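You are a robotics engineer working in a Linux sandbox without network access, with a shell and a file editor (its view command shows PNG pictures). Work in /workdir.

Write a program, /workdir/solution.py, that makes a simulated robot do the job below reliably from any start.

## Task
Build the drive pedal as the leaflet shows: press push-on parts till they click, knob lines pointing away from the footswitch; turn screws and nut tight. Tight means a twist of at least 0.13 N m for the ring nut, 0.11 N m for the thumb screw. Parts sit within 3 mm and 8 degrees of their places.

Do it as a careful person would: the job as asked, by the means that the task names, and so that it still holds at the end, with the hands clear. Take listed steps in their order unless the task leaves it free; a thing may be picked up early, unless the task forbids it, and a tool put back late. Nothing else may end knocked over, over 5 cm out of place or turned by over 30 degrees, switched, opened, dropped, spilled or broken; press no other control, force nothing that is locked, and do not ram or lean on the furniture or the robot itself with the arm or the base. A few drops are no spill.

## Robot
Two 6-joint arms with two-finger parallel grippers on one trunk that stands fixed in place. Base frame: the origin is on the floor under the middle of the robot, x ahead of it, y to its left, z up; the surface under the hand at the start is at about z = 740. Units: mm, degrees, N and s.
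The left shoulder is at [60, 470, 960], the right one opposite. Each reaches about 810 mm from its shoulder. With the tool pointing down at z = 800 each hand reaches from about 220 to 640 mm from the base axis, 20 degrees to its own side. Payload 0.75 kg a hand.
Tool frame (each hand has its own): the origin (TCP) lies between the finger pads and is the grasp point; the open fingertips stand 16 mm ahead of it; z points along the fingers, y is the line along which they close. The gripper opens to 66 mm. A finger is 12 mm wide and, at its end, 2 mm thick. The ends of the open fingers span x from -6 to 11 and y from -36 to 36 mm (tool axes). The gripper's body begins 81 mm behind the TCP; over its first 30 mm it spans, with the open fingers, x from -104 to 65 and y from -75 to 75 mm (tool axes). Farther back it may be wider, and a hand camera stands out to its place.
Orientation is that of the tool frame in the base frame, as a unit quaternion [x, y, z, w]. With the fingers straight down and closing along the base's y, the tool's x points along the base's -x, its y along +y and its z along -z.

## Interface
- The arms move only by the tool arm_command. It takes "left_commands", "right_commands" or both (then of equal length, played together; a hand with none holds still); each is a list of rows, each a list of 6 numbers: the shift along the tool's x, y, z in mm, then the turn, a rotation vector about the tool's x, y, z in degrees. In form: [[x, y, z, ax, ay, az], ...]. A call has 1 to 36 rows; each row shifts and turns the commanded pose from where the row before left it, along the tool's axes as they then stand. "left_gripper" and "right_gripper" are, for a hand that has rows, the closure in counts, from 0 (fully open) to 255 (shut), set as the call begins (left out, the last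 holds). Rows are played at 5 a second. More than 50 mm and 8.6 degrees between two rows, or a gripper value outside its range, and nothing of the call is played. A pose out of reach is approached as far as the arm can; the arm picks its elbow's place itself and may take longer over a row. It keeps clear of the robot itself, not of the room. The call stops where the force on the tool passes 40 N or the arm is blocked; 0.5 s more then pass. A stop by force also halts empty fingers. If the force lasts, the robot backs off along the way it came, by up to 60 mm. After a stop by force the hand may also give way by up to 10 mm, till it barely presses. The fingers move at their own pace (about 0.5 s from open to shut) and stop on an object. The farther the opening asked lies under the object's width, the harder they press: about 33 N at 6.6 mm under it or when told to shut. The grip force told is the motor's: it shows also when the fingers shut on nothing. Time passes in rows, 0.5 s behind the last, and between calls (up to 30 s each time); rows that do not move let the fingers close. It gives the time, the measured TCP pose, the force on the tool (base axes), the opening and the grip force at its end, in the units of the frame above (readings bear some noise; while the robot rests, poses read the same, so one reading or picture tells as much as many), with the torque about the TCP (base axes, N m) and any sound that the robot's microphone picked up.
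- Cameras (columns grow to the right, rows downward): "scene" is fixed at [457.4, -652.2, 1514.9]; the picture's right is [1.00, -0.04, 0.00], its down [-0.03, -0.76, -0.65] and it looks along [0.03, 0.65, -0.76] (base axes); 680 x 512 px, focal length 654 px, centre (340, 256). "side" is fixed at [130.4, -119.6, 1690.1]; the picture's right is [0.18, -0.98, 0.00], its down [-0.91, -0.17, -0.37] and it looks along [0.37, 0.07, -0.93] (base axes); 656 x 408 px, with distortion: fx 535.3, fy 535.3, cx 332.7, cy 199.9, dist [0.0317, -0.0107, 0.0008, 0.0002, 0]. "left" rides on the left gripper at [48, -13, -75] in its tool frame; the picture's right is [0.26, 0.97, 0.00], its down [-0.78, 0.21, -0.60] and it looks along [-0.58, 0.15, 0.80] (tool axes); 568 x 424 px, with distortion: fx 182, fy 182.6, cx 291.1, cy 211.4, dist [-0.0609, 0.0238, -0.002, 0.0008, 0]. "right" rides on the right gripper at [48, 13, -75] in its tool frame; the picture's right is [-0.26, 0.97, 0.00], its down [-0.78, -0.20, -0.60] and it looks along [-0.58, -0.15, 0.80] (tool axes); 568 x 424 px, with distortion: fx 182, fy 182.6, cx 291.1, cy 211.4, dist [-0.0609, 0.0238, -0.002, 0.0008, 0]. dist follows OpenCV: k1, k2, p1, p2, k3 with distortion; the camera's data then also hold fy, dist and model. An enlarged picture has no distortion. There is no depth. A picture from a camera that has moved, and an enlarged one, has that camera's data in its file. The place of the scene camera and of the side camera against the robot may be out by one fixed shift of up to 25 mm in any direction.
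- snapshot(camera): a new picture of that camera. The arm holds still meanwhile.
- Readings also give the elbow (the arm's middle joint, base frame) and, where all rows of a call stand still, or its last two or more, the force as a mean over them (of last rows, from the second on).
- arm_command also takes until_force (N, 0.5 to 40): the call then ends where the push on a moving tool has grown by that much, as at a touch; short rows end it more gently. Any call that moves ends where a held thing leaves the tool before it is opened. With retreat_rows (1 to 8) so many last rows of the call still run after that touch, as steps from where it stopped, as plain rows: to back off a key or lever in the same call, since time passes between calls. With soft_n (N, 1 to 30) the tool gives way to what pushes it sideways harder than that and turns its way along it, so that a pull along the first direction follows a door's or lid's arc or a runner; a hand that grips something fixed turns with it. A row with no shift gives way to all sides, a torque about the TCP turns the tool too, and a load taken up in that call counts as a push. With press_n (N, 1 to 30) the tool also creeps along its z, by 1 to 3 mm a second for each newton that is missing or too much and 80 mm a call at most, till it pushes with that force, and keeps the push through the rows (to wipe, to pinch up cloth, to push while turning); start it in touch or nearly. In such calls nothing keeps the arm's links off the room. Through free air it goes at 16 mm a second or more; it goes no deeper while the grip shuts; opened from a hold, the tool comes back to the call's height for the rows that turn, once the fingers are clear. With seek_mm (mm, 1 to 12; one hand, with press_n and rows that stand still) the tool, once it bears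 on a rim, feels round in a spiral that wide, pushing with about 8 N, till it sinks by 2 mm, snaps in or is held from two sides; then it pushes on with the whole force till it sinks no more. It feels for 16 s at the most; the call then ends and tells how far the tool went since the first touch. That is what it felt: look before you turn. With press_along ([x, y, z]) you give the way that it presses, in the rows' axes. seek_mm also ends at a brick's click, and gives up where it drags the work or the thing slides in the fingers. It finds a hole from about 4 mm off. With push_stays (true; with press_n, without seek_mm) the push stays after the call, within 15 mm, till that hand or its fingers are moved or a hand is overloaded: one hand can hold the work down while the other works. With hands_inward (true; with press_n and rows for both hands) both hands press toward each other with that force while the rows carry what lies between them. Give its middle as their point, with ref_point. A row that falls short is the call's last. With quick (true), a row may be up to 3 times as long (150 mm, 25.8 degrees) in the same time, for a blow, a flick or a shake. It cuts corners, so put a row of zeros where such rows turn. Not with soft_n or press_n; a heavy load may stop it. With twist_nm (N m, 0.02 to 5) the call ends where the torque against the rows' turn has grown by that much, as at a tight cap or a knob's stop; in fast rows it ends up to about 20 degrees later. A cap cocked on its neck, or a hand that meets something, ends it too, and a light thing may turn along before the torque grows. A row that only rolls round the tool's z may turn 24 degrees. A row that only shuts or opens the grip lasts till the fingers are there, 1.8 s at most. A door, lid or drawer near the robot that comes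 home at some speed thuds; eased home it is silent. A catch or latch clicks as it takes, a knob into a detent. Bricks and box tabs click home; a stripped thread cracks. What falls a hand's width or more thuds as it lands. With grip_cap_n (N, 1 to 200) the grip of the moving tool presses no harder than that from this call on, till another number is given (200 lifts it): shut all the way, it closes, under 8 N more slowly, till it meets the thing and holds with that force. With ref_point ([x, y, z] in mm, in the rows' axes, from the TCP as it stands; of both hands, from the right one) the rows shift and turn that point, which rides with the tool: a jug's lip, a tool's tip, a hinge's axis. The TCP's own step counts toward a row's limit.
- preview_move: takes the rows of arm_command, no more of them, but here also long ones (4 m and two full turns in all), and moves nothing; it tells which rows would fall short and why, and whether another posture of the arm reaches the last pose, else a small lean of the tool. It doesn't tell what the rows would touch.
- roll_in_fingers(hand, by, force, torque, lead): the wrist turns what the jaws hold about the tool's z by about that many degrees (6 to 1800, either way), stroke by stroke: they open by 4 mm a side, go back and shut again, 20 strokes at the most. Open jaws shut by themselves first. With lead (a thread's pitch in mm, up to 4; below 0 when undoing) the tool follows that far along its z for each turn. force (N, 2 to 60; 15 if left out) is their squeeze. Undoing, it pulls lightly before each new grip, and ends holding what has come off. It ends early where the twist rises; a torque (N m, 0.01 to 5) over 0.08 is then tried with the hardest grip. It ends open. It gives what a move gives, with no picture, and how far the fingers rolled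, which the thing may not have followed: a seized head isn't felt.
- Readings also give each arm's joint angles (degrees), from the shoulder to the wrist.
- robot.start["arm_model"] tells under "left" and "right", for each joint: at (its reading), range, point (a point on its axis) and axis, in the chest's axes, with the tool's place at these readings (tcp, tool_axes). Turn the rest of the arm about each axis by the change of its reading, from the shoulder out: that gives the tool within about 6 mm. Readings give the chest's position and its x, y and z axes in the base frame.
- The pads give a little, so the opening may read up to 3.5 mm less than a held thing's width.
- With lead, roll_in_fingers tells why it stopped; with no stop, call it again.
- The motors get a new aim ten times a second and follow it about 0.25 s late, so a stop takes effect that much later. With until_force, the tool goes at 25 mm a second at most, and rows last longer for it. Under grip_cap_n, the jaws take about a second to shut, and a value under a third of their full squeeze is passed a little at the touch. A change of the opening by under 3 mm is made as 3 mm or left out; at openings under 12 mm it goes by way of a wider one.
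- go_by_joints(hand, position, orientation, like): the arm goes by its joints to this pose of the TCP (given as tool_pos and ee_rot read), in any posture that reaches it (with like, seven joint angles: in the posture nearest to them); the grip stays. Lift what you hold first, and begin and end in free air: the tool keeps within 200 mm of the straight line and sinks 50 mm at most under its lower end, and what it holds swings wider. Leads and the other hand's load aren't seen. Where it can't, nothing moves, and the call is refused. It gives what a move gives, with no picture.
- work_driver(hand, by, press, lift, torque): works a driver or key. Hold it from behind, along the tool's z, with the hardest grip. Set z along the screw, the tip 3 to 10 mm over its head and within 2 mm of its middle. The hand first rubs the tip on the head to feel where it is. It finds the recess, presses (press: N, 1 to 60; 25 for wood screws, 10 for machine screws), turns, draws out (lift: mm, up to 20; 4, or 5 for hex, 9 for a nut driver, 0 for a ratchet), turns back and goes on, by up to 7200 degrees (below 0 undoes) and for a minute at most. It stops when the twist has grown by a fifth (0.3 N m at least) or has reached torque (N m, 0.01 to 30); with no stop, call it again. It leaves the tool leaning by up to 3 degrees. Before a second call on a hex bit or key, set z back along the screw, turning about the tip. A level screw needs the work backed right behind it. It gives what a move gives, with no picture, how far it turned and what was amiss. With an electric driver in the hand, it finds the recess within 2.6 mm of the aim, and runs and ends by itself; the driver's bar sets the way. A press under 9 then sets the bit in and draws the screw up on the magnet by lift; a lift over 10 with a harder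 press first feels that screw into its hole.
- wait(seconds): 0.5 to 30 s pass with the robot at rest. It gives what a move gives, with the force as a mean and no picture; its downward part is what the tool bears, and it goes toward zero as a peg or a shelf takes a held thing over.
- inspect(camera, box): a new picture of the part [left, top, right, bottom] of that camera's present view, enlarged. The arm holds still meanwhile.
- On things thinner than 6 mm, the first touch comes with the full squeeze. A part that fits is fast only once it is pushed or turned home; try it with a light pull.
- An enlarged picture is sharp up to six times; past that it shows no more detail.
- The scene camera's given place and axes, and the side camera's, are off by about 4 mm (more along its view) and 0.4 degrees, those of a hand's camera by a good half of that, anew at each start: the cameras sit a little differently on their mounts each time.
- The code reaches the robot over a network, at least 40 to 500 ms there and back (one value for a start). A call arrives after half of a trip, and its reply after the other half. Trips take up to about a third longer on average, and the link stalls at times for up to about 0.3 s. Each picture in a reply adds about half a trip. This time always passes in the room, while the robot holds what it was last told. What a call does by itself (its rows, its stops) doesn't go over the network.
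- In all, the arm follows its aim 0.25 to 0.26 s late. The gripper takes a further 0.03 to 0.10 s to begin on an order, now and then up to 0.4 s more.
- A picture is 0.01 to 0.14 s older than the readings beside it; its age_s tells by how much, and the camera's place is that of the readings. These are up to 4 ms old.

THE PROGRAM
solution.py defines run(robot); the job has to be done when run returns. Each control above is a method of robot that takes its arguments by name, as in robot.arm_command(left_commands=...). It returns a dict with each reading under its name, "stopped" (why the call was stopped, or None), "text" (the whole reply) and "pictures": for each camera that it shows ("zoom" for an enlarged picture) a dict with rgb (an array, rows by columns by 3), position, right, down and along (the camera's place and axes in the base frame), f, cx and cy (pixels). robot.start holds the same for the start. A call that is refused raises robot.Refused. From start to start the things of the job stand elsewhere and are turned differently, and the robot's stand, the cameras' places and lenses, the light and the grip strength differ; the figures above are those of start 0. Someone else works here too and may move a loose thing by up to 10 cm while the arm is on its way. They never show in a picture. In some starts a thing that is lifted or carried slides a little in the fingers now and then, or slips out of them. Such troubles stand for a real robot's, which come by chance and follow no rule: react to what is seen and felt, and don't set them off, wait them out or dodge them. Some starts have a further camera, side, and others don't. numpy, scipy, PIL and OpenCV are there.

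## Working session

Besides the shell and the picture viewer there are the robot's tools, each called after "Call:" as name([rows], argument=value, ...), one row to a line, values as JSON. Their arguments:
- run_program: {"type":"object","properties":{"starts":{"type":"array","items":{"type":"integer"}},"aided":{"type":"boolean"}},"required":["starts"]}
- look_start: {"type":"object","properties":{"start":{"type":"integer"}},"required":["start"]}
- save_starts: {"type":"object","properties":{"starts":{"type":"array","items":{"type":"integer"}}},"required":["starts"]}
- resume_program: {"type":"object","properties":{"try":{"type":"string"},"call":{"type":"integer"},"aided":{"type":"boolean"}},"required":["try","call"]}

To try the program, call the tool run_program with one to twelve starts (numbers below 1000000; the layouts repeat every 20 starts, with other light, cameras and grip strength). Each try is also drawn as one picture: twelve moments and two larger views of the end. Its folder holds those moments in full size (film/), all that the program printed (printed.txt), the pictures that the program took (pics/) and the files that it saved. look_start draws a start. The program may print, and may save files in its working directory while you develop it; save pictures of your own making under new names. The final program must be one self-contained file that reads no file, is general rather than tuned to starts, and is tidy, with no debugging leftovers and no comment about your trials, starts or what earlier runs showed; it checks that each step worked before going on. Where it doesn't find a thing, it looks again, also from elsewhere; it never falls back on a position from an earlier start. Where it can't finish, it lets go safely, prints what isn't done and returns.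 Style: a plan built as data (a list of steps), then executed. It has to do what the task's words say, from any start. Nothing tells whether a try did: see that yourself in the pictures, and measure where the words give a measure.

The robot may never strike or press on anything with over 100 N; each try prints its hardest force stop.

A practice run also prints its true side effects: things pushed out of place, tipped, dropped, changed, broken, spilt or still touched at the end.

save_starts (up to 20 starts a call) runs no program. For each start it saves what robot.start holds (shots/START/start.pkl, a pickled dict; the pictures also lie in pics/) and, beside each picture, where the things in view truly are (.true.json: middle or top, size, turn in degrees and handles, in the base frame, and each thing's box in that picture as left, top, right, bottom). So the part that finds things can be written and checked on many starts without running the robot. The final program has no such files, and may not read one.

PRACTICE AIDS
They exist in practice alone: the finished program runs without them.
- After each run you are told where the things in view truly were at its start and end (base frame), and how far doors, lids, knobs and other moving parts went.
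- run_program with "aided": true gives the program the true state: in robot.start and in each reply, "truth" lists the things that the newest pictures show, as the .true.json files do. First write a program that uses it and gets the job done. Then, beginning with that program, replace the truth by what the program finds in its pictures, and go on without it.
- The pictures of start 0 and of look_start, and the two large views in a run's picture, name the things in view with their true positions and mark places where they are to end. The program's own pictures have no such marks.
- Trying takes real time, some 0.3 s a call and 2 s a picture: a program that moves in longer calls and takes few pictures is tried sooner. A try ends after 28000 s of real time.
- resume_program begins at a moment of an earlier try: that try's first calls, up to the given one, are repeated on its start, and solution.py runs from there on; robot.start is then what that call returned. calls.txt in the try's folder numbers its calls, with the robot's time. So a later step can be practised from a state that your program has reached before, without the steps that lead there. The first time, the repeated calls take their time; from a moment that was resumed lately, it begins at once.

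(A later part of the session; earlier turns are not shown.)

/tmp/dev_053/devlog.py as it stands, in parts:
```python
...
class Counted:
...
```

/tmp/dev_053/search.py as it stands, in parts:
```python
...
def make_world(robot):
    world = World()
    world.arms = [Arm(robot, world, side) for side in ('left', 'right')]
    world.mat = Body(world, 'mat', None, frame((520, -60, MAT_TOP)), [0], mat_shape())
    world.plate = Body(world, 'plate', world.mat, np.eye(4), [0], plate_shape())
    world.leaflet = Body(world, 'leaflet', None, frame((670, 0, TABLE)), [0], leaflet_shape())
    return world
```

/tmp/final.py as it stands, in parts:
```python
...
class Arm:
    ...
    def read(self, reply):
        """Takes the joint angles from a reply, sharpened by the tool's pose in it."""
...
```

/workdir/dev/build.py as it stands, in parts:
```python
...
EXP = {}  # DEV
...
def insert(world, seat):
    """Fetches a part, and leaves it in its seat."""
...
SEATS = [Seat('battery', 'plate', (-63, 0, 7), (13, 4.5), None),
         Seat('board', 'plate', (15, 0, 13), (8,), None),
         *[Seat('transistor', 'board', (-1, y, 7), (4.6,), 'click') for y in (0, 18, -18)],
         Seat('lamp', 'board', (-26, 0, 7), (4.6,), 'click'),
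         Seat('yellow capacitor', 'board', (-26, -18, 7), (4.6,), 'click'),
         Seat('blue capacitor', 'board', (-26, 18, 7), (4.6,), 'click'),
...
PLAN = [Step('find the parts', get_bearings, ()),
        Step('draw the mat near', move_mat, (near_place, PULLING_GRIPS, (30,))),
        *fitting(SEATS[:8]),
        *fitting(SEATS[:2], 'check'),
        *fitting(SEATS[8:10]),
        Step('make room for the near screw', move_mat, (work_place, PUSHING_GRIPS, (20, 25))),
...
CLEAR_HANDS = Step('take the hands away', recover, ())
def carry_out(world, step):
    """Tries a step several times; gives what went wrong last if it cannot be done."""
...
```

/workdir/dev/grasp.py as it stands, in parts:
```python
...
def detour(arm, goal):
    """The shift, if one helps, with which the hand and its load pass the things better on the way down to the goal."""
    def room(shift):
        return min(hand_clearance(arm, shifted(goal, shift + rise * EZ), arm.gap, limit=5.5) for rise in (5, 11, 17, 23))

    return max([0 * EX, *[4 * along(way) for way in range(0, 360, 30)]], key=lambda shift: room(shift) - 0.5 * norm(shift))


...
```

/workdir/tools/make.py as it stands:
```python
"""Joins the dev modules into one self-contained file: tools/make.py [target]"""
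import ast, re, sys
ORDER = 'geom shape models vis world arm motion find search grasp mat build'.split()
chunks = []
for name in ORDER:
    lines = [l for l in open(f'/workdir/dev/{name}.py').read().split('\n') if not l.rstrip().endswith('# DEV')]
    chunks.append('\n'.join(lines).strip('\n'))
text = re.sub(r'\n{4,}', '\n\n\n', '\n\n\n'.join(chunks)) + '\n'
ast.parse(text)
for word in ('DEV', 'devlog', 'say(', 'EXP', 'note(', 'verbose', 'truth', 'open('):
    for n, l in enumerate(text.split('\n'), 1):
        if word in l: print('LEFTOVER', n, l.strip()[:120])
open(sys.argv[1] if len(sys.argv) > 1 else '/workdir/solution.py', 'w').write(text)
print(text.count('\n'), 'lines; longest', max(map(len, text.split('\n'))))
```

```bash
cd /workdir; cat > solution.py <<'EOF'
import sys, os; sys.path.insert(0,'/workdir/dev')
import build as M, devlog
from build import *
def run(robot):
    devlog.STATE.update(limit=2700, patience=6)
    EXP.update(truth=lambda part: '', skip=SEATS[3:8]+SEATS[12:14])
    M.turn_tight = lambda part: setattr(part, 'fast', True)
    home = M.is_home
    M.is_home = lambda part: part.name == 'screw' or home(part)
    w=make_world(devlog.Counted(robot))
    for n in (0,1,2,3,4,12,13,14,15,16,19):
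        step=PLAN[n]
        say('STEP',n,step.title)
        t=carry_out(w,step)
        if t:
            say('GAVE UP',n,t); print('GAVE UP',n,t); break
    else: print('partial test done; troubles', devlog.STATE.get('troubles',0))
    carry_out(w,CLEAR_HANDS)
EOF
for d in runs/054_*; do rm -rf $d/pics $d/k*.pkl; done; du -sh runs; python3 -c "
import sys; sys.path.insert(0,'dev'); import build"
```

```text
2.1G	runs
```

Call:
run_program(starts=[137,138,129,130])

```text
start 137: the program ran to its end; ended at 1669 s after 664 calls; force stops 0; side effects: none; picture: runs/055_start137/film.png
truly, at the start (base frame, mm): block battery middle [395.0, 177.0, 753.0], turned 3.0 degrees; circuit board middle [571.0, 141.0, 781.0], turned 70.0 degrees; pedal shell middle [563.0, 25.0, 766.0], turned -93.0 degrees; nylon washer middle [545.0, -150.0, 758.0], turned -90.0 degrees; transistor middle [571.0, -234.0, 753.0], turned -141.0 degrees; transistor middle [574.0, -126.0, 753.0], turned 104.0 degrees; transistor middle [588.0, -211.0, 753.0], turned 101.0 degrees; blue capacitor middle [516.0, -273.0, 754.0], turned -159.0 degrees; yellow capacitor middle [565.0, -288.0, 754.0], turned 145.0 degrees; red lamp middle [615.0, -320.0, 770.0], turned -90.0 degrees; ring nut middle [545.0, -205.0, 761.0], turned -90.0 degrees; footswitch cap middle [418.0, -166.0, 755.0], turned 94.0 degrees; pointer knob middle [369.0, -223.0, 748.0], turned 0.0 degrees; pointer knob middle [463.0, -289.0, 757.0], turned -105.0 degrees; pointer knob middle [405.0, -327.0, 748.0], turned -115.0 degrees; thumb screw middle [639.0, -131.0, 757.0], turned -101.0 degrees
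truly, at the end (base frame, mm): block battery middle [384.0, -175.0, 764.0], turned -90.0 degrees; circuit board middle [461.0, -175.0, 786.0], turned -90.0 degrees; pedal shell middle [447.0, -175.0, 773.0], turned -90.0 degrees; nylon washer middle [412.0, -176.0, 791.0], turned 165.0 degrees; transistor middle [495.0, -342.0, 754.0], turned 38.0 degrees; transistor middle [460.0, -175.0, 773.0], turned -35.0 degrees; transistor middle [506.0, -320.0, 754.0], turned 99.0 degrees; blue capacitor middle [440.0, -384.0, 754.0], turned 21.0 degrees; yellow capacitor middle [486.0, -401.0, 754.0], turned -32.0 degrees; red lamp middle [531.0, -434.0, 770.0], turned -90.0 degrees; ring nut middle [462.0, -318.0, 761.0], turned -90.0 degrees; footswitch cap middle [348.0, -252.0, 755.0], turned 61.0 degrees; pointer knob middle [397.0, -265.0, 757.0], turned -91.0 degrees; pointer knob middle [382.0, -402.0, 757.0], turned -104.0 degrees; pointer knob middle [487.0, -175.0, 799.0], turned -93.0 degrees; thumb screw middle [536.0, -175.0, 765.0], turned -105.0 degrees
partial test done; troubles 0

start 138: the program ran to its end; ended at 1500 s after 699 calls; force stops 1, the hardest at 40 N; side effects: none; picture: runs/055_start138/film.png
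truly, at the start (base frame, mm): block battery middle [347.0, 38.0, 748.0], turned -77.0 degrees; circuit board middle [569.0, 138.0, 781.0], turned -75.0 degrees; pedal shell middle [530.0, 40.0, 766.0], turned -90.0 degrees; nylon washer middle [545.0, -150.0, 758.0], turned -90.0 degrees; transistor middle [587.0, -198.0, 753.0], turned -4.0 degrees; transistor middle [663.0, -99.0, 744.0], turned -31.0 degrees; transistor middle [591.0, -124.0, 753.0], turned -6.0 degrees; blue capacitor middle [528.0, -130.0, 754.0], turned 13.0 degrees; yellow capacitor middle [695.0, -282.0, 745.0], turned -18.0 degrees; red lamp middle [591.0, -330.0, 753.0], turned -13.0 degrees; ring nut middle [545.0, -205.0, 761.0], turned -90.0 degrees; footswitch cap middle [501.0, -213.0, 755.0], turned 107.0 degrees; pointer knob middle [448.0, -181.0, 757.0], turned -178.0 degrees; pointer knob middle [314.0, -246.0, 748.0], turned -83.0 degrees; pointer knob middle [499.0, -261.0, 757.0], turned 25.0 degrees; thumb screw middle [665.0, -216.0, 748.0], turned -5.0 degrees
truly, at the end (base frame, mm): block battery middle [382.0, -176.0, 764.0], turned -91.0 degrees; circuit board middle [461.0, -176.0, 786.0], turned -90.0 degrees; pedal shell middle [446.0, -176.0, 773.0], turned -90.0 degrees; nylon washer middle [411.0, -177.0, 791.0], turned -11.0 degrees; transistor middle [459.0, -176.0, 773.0], turned -173.0 degrees; transistor middle [663.0, -99.0, 744.0], turned -30.0 degrees; transistor middle [512.0, -281.0, 754.0], turned -5.0 degrees; blue capacitor middle [448.0, -244.0, 754.0], turned 11.0 degrees; yellow capacitor middle [695.0, -282.0, 745.0], turned -18.0 degrees; red lamp middle [508.0, -444.0, 753.0], turned -10.0 degrees; ring nut middle [460.0, -320.0, 761.0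], turned -90.0 degrees; footswitch cap middle [416.0, -328.0, 755.0], turned 107.0 degrees; pointer knob middle [363.0, -296.0, 757.0], turned -178.0 degrees; pointer knob middle [486.0, -176.0, 799.0], turned -89.0 degrees; pointer knob middle [414.0, -376.0, 757.0], turned 25.0 degrees; thumb screw middle [355.0, -176.0, 765.0], turned 167.0 degrees
partial test done; troubles 1

start 129: the program ran to its end; ended at 1761 s after 792 calls; force stops 0; side effects: none; picture: runs/055_start129/film.png
truly, at the start (base frame, mm): block battery middle [399.0, 159.0, 754.0], turned 140.0 degrees; circuit board middle [569.0, 149.0, 781.0], turned 69.0 degrees; pedal shell middle [530.0, 40.0, 766.0], turned -90.0 degrees; nylon washer middle [545.0, -150.0, 758.0], turned -90.0 degrees; transistor middle [569.0, -153.0, 753.0], turned 119.0 degrees; transistor middle [664.0, -153.0, 744.0], turned -119.0 degrees; transistor middle [580.0, -274.0, 753.0], turned 99.0 degrees; blue capacitor middle [638.0, -130.0, 754.0], turned -81.0 degrees; yellow capacitor middle [615.0, -282.0, 766.0], turned -90.0 degrees; red lamp middle [586.0, -322.0, 753.0], turned -157.0 degrees; ring nut middle [545.0, -205.0, 761.0], turned -90.0 degrees; footswitch cap middle [326.0, -136.0, 746.0], turned 168.0 degrees; pointer knob middle [377.0, -117.0, 748.0], turned -57.0 degrees; pointer knob middle [420.0, -337.0, 757.0], turned -168.0 degrees; pointer knob middle [512.0, -394.0, 748.0], turned -64.0 degrees; thumb screw middle [693.0, -248.0, 748.0], turned 172.0 degrees
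truly, at the end (base frame, mm): block battery middle [383.0, -172.0, 764.0], turned -88.0 degrees; circuit board middle [460.0, -171.0, 786.0], turned -89.0 degrees; pedal shell middle [444.0, -172.0, 773.0], turned -89.0 degrees; nylon washer middle [410.0, -172.0, 791.0], turned -149.0 degrees; transistor middle [485.0, -264.0, 754.0], turned 119.0 degrees; transistor middle [664.0, -153.0, 744.0], turned -119.0 degrees; transistor middle [459.0, -172.0, 773.0], turned -29.0 degrees; blue capacitor middle [555.0, -237.0, 754.0], turned 99.0 degrees; yellow capacitor middle [513.0, -398.0, 759.0], turned -89.0 degrees; red lamp middle [507.0, -429.0, 753.0], turned 24.0 degrees; ring nut middle [462.0, -315.0, 761.0], turned -89.0 degrees; footswitch cap middle [372.0, -355.0, 755.0], turned 128.0 degrees; pointer knob middle [411.0, -302.0, 757.0], turned -94.0 degrees; pointer knob middle [350.0, -410.0, 758.0], turned -91.0 degrees; pointer knob middle [486.0, -171.0, 799.0], turned -92.0 degrees; thumb screw middle [535.0, -170.0, 765.0], turned -76.0 degrees
partial test done; troubles 0

start 130: the program ran to its end; ended at 1382 s after 615 calls; force stops 0; side effects: none; picture: runs/055_start130/film.png
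truly, at the start (base frame, mm): block battery middle [421.0, 126.0, 757.0], turned 122.0 degrees; circuit board middle [530.0, 76.0, 781.0], turned -90.0 degrees; pedal shell middle [530.0, -10.0, 766.0], turned -90.0 degrees; nylon washer middle [545.0, -200.0, 758.0], turned -90.0 degrees; transistor middle [526.0, -197.0, 753.0], turned 168.0 degrees; transistor middle [627.0, 39.0, 753.0], turned -166.0 degrees; transistor middle [709.0, -318.0, 745.0], turned -94.0 degrees; blue capacitor middle [658.0, -96.0, 745.0], turned -75.0 degrees; yellow capacitor middle [579.0, -369.0, 754.0], turned -118.0 degrees; red lamp middle [615.0, -370.0, 770.0], turned -90.0 degrees; ring nut middle [545.0, -255.0, 761.0], turned -90.0 degrees; footswitch cap middle [432.0, -246.0, 755.0], turned -139.0 degrees; pointer knob middle [338.0, -187.0, 748.0], turned -159.0 degrees; pointer knob middle [494.0, -438.0, 748.0], turned 30.0 degrees; pointer knob middle [439.0, -320.0, 757.0], turned 140.0 degrees; thumb screw middle [576.0, -313.0, 757.0], turned 110.0 degrees
truly, at the end (base frame, mm): block battery middle [387.0, -185.0, 764.0], turned -90.0 degrees; circuit board middle [465.0, -185.0, 786.0], turned -90.0 degrees; pedal shell middle [450.0, -186.0, 773.0], turned -90.0 degrees; nylon washer middle [416.0, -186.0, 791.0], turned -105.0 degrees; transistor middle [464.0, -185.0, 773.0], turned -95.0 degrees; transistor middle [554.0, -34.0, 754.0], turned 12.0 degrees; transistor middle [709.0, -318.0, 745.0], turned -94.0 degrees; blue capacitor middle [658.0, -96.0, 745.0], turned -75.0 degrees; yellow capacitor middle [506.0, -437.0, 754.0], turned 59.0 degrees; red lamp middle [536.0, -444.0, 770.0], turned -90.0 degrees; ring nut middle [466.0, -329.0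, 761.0], turned -90.0 degrees; footswitch cap middle [353.0, -320.0, 755.0], turned -139.0 degrees; pointer knob middle [401.0, -357.0, 757.0], turned -91.0 degrees; pointer knob middle [491.0, -185.0, 799.0], turned -90.0 degrees; pointer knob middle [361.0, -394.0, 757.0], turned 140.0 degrees; thumb screw middle [360.0, -185.0, 765.0], turned 119.0 degrees
partial test done; troubles 0
```

```bash
cd /workdir; for d in runs/055_*; do echo $d; awk '/STEP/{s=$0; sub(/.*STEP /,"",s); split(s,a," "); st=a[1]} /detour/{t=$0; sub(/.*detour /,"",t); gsub(/ +/," ",t); printf " %s:%s", st, t} /\] enter/{n[st]++} END{printf "\n  enters"; for(k in n) printf " %s:%d", k, n[k]/2; print ""}' $d/log.txt; done; grep -B7 "TROUBLE" runs/055_start138/log.txt | cut -c1-150; python3 tools/make.py /tmp/final.py; python3 -m pyflakes /tmp/final.py 2>&1 | head; python3 - <<'EOF'
import ast,re,collections
src=open('/tmp/final.py').read(); t=ast.parse(src)
names=collections.Counter(re.findall(r'[A-Za-z_]\w*',re.sub(r'""".*?"""','',src,flags=re.S)))
defs=[n.name for n in ast.walk(t) if isinstance(n,(ast.FunctionDef,ast.ClassDef))]
for n in t.body:
    if isinstance(n,ast.Assign):
        for x in ast.walk(n.targets[0]):
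            if isinstance(x,ast.Name): defs.append(x.id)
print('unused',[d for d in defs if names[d]<2 and not d.startswith('__')])
top=[n.name for n in t.body if isinstance(n,(ast.FunctionDef,ast.ClassDef))]+[x.id for n in t.body if isinstance(n,ast.Assign) for x in ast.walk(n.targets[0]) if isinstance(x,ast.Name)]
print('dups',[k for k,v in collections.Counter(top).items() if v>1])
print([l for l in src.split('\n') if '#' in l and '-----' not in l])
EOF
head -30 /tmp/final.py
```

```text
runs/055_start129
 2:[0. 0. 0.] 3:[0. 0. 0.] 4:[0. 0. 0.] 12:[0. 0. 0.] 13:[0. 0. 0.] 13:[4. 0. 0.] 15:[0. 0. 0.] 15:[-4. 0. 0.] 16:[0. 0. 0.] 19:[0. 0. 0.]
  enters 2:2 3:3 4:2 12:2 13:2 15:3 16:2 19:1
runs/055_start130
 2:[0. 0. 0.] 3:[0. 0. 0.] 4:[0. 0. 0.] 12:[0. 0. 0.] 13:[0. 0. 0.] 13:[4. 0. 0.] 15:[0. 0. 0.] 15:[-4. 0. 0.] 16:[0. 0. 0.] 19:[0. 0. 0.]
  enters 2:2 3:1 4:1 12:2 13:3 15:2 16:2 19:1
runs/055_start137
 2:[0. 0. 0.] 3:[0. 0. 0.] 4:[0. 0. 0.] 12:[0. 0. 0.] 13:[0. 0. 0.] 13:[4. 0. 0.] 15:[0. 0. 0.] 15:[-4. 0. 0.] 16:[0. 0. 0.] 19:[0. 0. 0.]
  enters 2:2 3:1 4:1 12:2 13:3 15:2 16:2 19:1
runs/055_start138
 2:[0. 0. 0.] 3:[0. 0. 0.] 4:[0. 0. 0.] 12:[0. 0. 0.] 13:[4. 0. 0.] 15:[0. 0. 0.] 15:[-4. 0. 0.] 16:[0. 0. 0.] 19:[0. 0. 0.]
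  enters 2:2 3:1 4:4 12:2 13:1 15:2 16:2 19:5
[c559 t1257 r1652 u210] direct washer 5.33
[c559 t1257 r1652 u210] take washer right cost 5.33 z [ 0.  0. -1.] [ 0.01  0.   -1.  ] [0. 0. 1.] [ 464.94 -261.17  758.27]
[c561 t1266 r1658 u210] v164 r washer:0.88/0.2 chi 0
[c568 t1278 r1686 u210] settle: refresh 3 [-1.28 -0.89 -1.61 -0.38  0.78 -0.15]
[c572 t1283 r1705 u210] at grip [ 0.03  0.05  2.1   0.3  -0.64  0.11] [ 2.16  1.26 -0.  ]
[c573 t1284 r1708 u210]   ! arm_command stopped in row 1 (right hand): the force on the tool passed its limit at 40 N (the readings are from after the
[c573 t1284 r1708 u210]   new keys {'stopped in row 1 (right hand)': 'the force on the tool passed its limit at 40 N (the readings are from after the 
[c573 t1284 r1708 u210] TROUBLE the arm was stopped (stopped in row 1 (right hand): the force on the tool passed its limit at 40 N (the readings are f
2693 lines; longest 144
python3.13: No module named pyflakes
unused []
dups []
['# Tests on the logarithms of red and of blue against green, and on the brightness against the whole picture.', "            # Outwards, the allowance for the joints' friction would press the mat onto the table."]
import collections
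import contextlib
import functools
import itertools
import math
import re

import cv2
import numpy as np
from scipy.linalg import block_diag
from scipy.spatial import ConvexHull
from scipy.spatial.transform import Rotation

# ---------------------------------------------------------------- geometry (mm, degrees)

DEG = np.pi / 180
EX, EY, EZ = np.eye(3)


def turn(vector):
    return cv2.Rodrigues(np.asarray(vector, float) * DEG)[0]


def turn_vector(rotation):
    return Rotation.from_matrix(rotation).as_rotvec() / DEG


def rx(angle):
    c, s = math.cos(angle * DEG), math.sin(angle * DEG)
    return np.array([[1, 0, 0], [0, c, -s], [0, s, c]])
```

```bash
cd /workdir; python3 tools/make.py; wc -l solution.py; python3 -c "import ast;ast.parse(open('solution.py').read());print('ok')"; du -sh runs; df -h . | tail -1; grep -n "open(\|np.load\|pickle\|imwrite\|imread" solution.py | head
```

```text
2693 lines; longest 144
2693 solution.py
ok
2.5G	runs
/dev/vda        252G  4.3G   77G   6% /
```

```bash
cd /workdir; python3 - <<'E'
import ast,builtins,symtable,importlib.util,sys
src=open('solution.py').read()
spec=importlib.util.spec_from_file_location('s','solution.py');m=importlib.util.module_from_spec(spec);spec.loader.exec_module(m)
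def walk(t):
    for s in t.get_symbols():
        if s.is_global() and s.is_referenced() and not hasattr(m,s.get_name()) and not hasattr(builtins,s.get_name()):
            print('undefined',t.get_name(),s.get_name())
    for c in t.get_children(): walk(c)
walk(symtable.symtable(src,'s','exec'))
print('done')
E
sed -n '/^def run(/,$p' solution.py; sed -n 1,40p solution.py
```

```text
undefined top i
undefined top lean
undefined top way
undefined top roll
undefined top kind
undefined top k
undefined top r
undefined top y
undefined top x
undefined top radius
undefined top step
undefined top angle
undefined top angles
done
def run(robot):
    world = make_world(robot)
    for done, step in enumerate(PLAN):
        trouble = carry_out(world, step)
        if trouble:
            print(f'Giving up: {trouble}. Not done: ' + '; '.join(step.title for step in PLAN[done:]))
            if 0 < done < len(PLAN) - 1:
                carry_out(world, CLEAR_HANDS) or carry_out(world, PLAN[-1])
            break
    else:
        print('The pedal is built.')
    carry_out(world, CLEAR_HANDS)
import collections
import contextlib
import functools
import itertools
import math
import re

import cv2
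import numpy as np
from scipy.linalg import block_diag
from scipy.spatial import ConvexHull
from scipy.spatial.transform import Rotation

# ---------------------------------------------------------------- geometry (mm, degrees)

DEG = np.pi / 180
EX, EY, EZ = np.eye(3)


def turn(vector):
    return cv2.Rodrigues(np.asarray(vector, float) * DEG)[0]


def turn_vector(rotation):
    return Rotation.from_matrix(rotation).as_rotvec() / DEG


def rx(angle):
    c, s = math.cos(angle * DEG), math.sin(angle * DEG)
    return np.array([[1, 0, 0], [0, c, -s], [0, s, c]])


def ry(angle):
    c, s = math.cos(angle * DEG), math.sin(angle * DEG)
    return np.array([[c, 0, s], [0, 1, 0], [-s, 0, c]])


def rz(angle):
    c, s = math.cos(angle * DEG), math.sin(angle * DEG)
    return np.array([[c, -s, 0], [s, c, 0], [0, 0, 1]])
```

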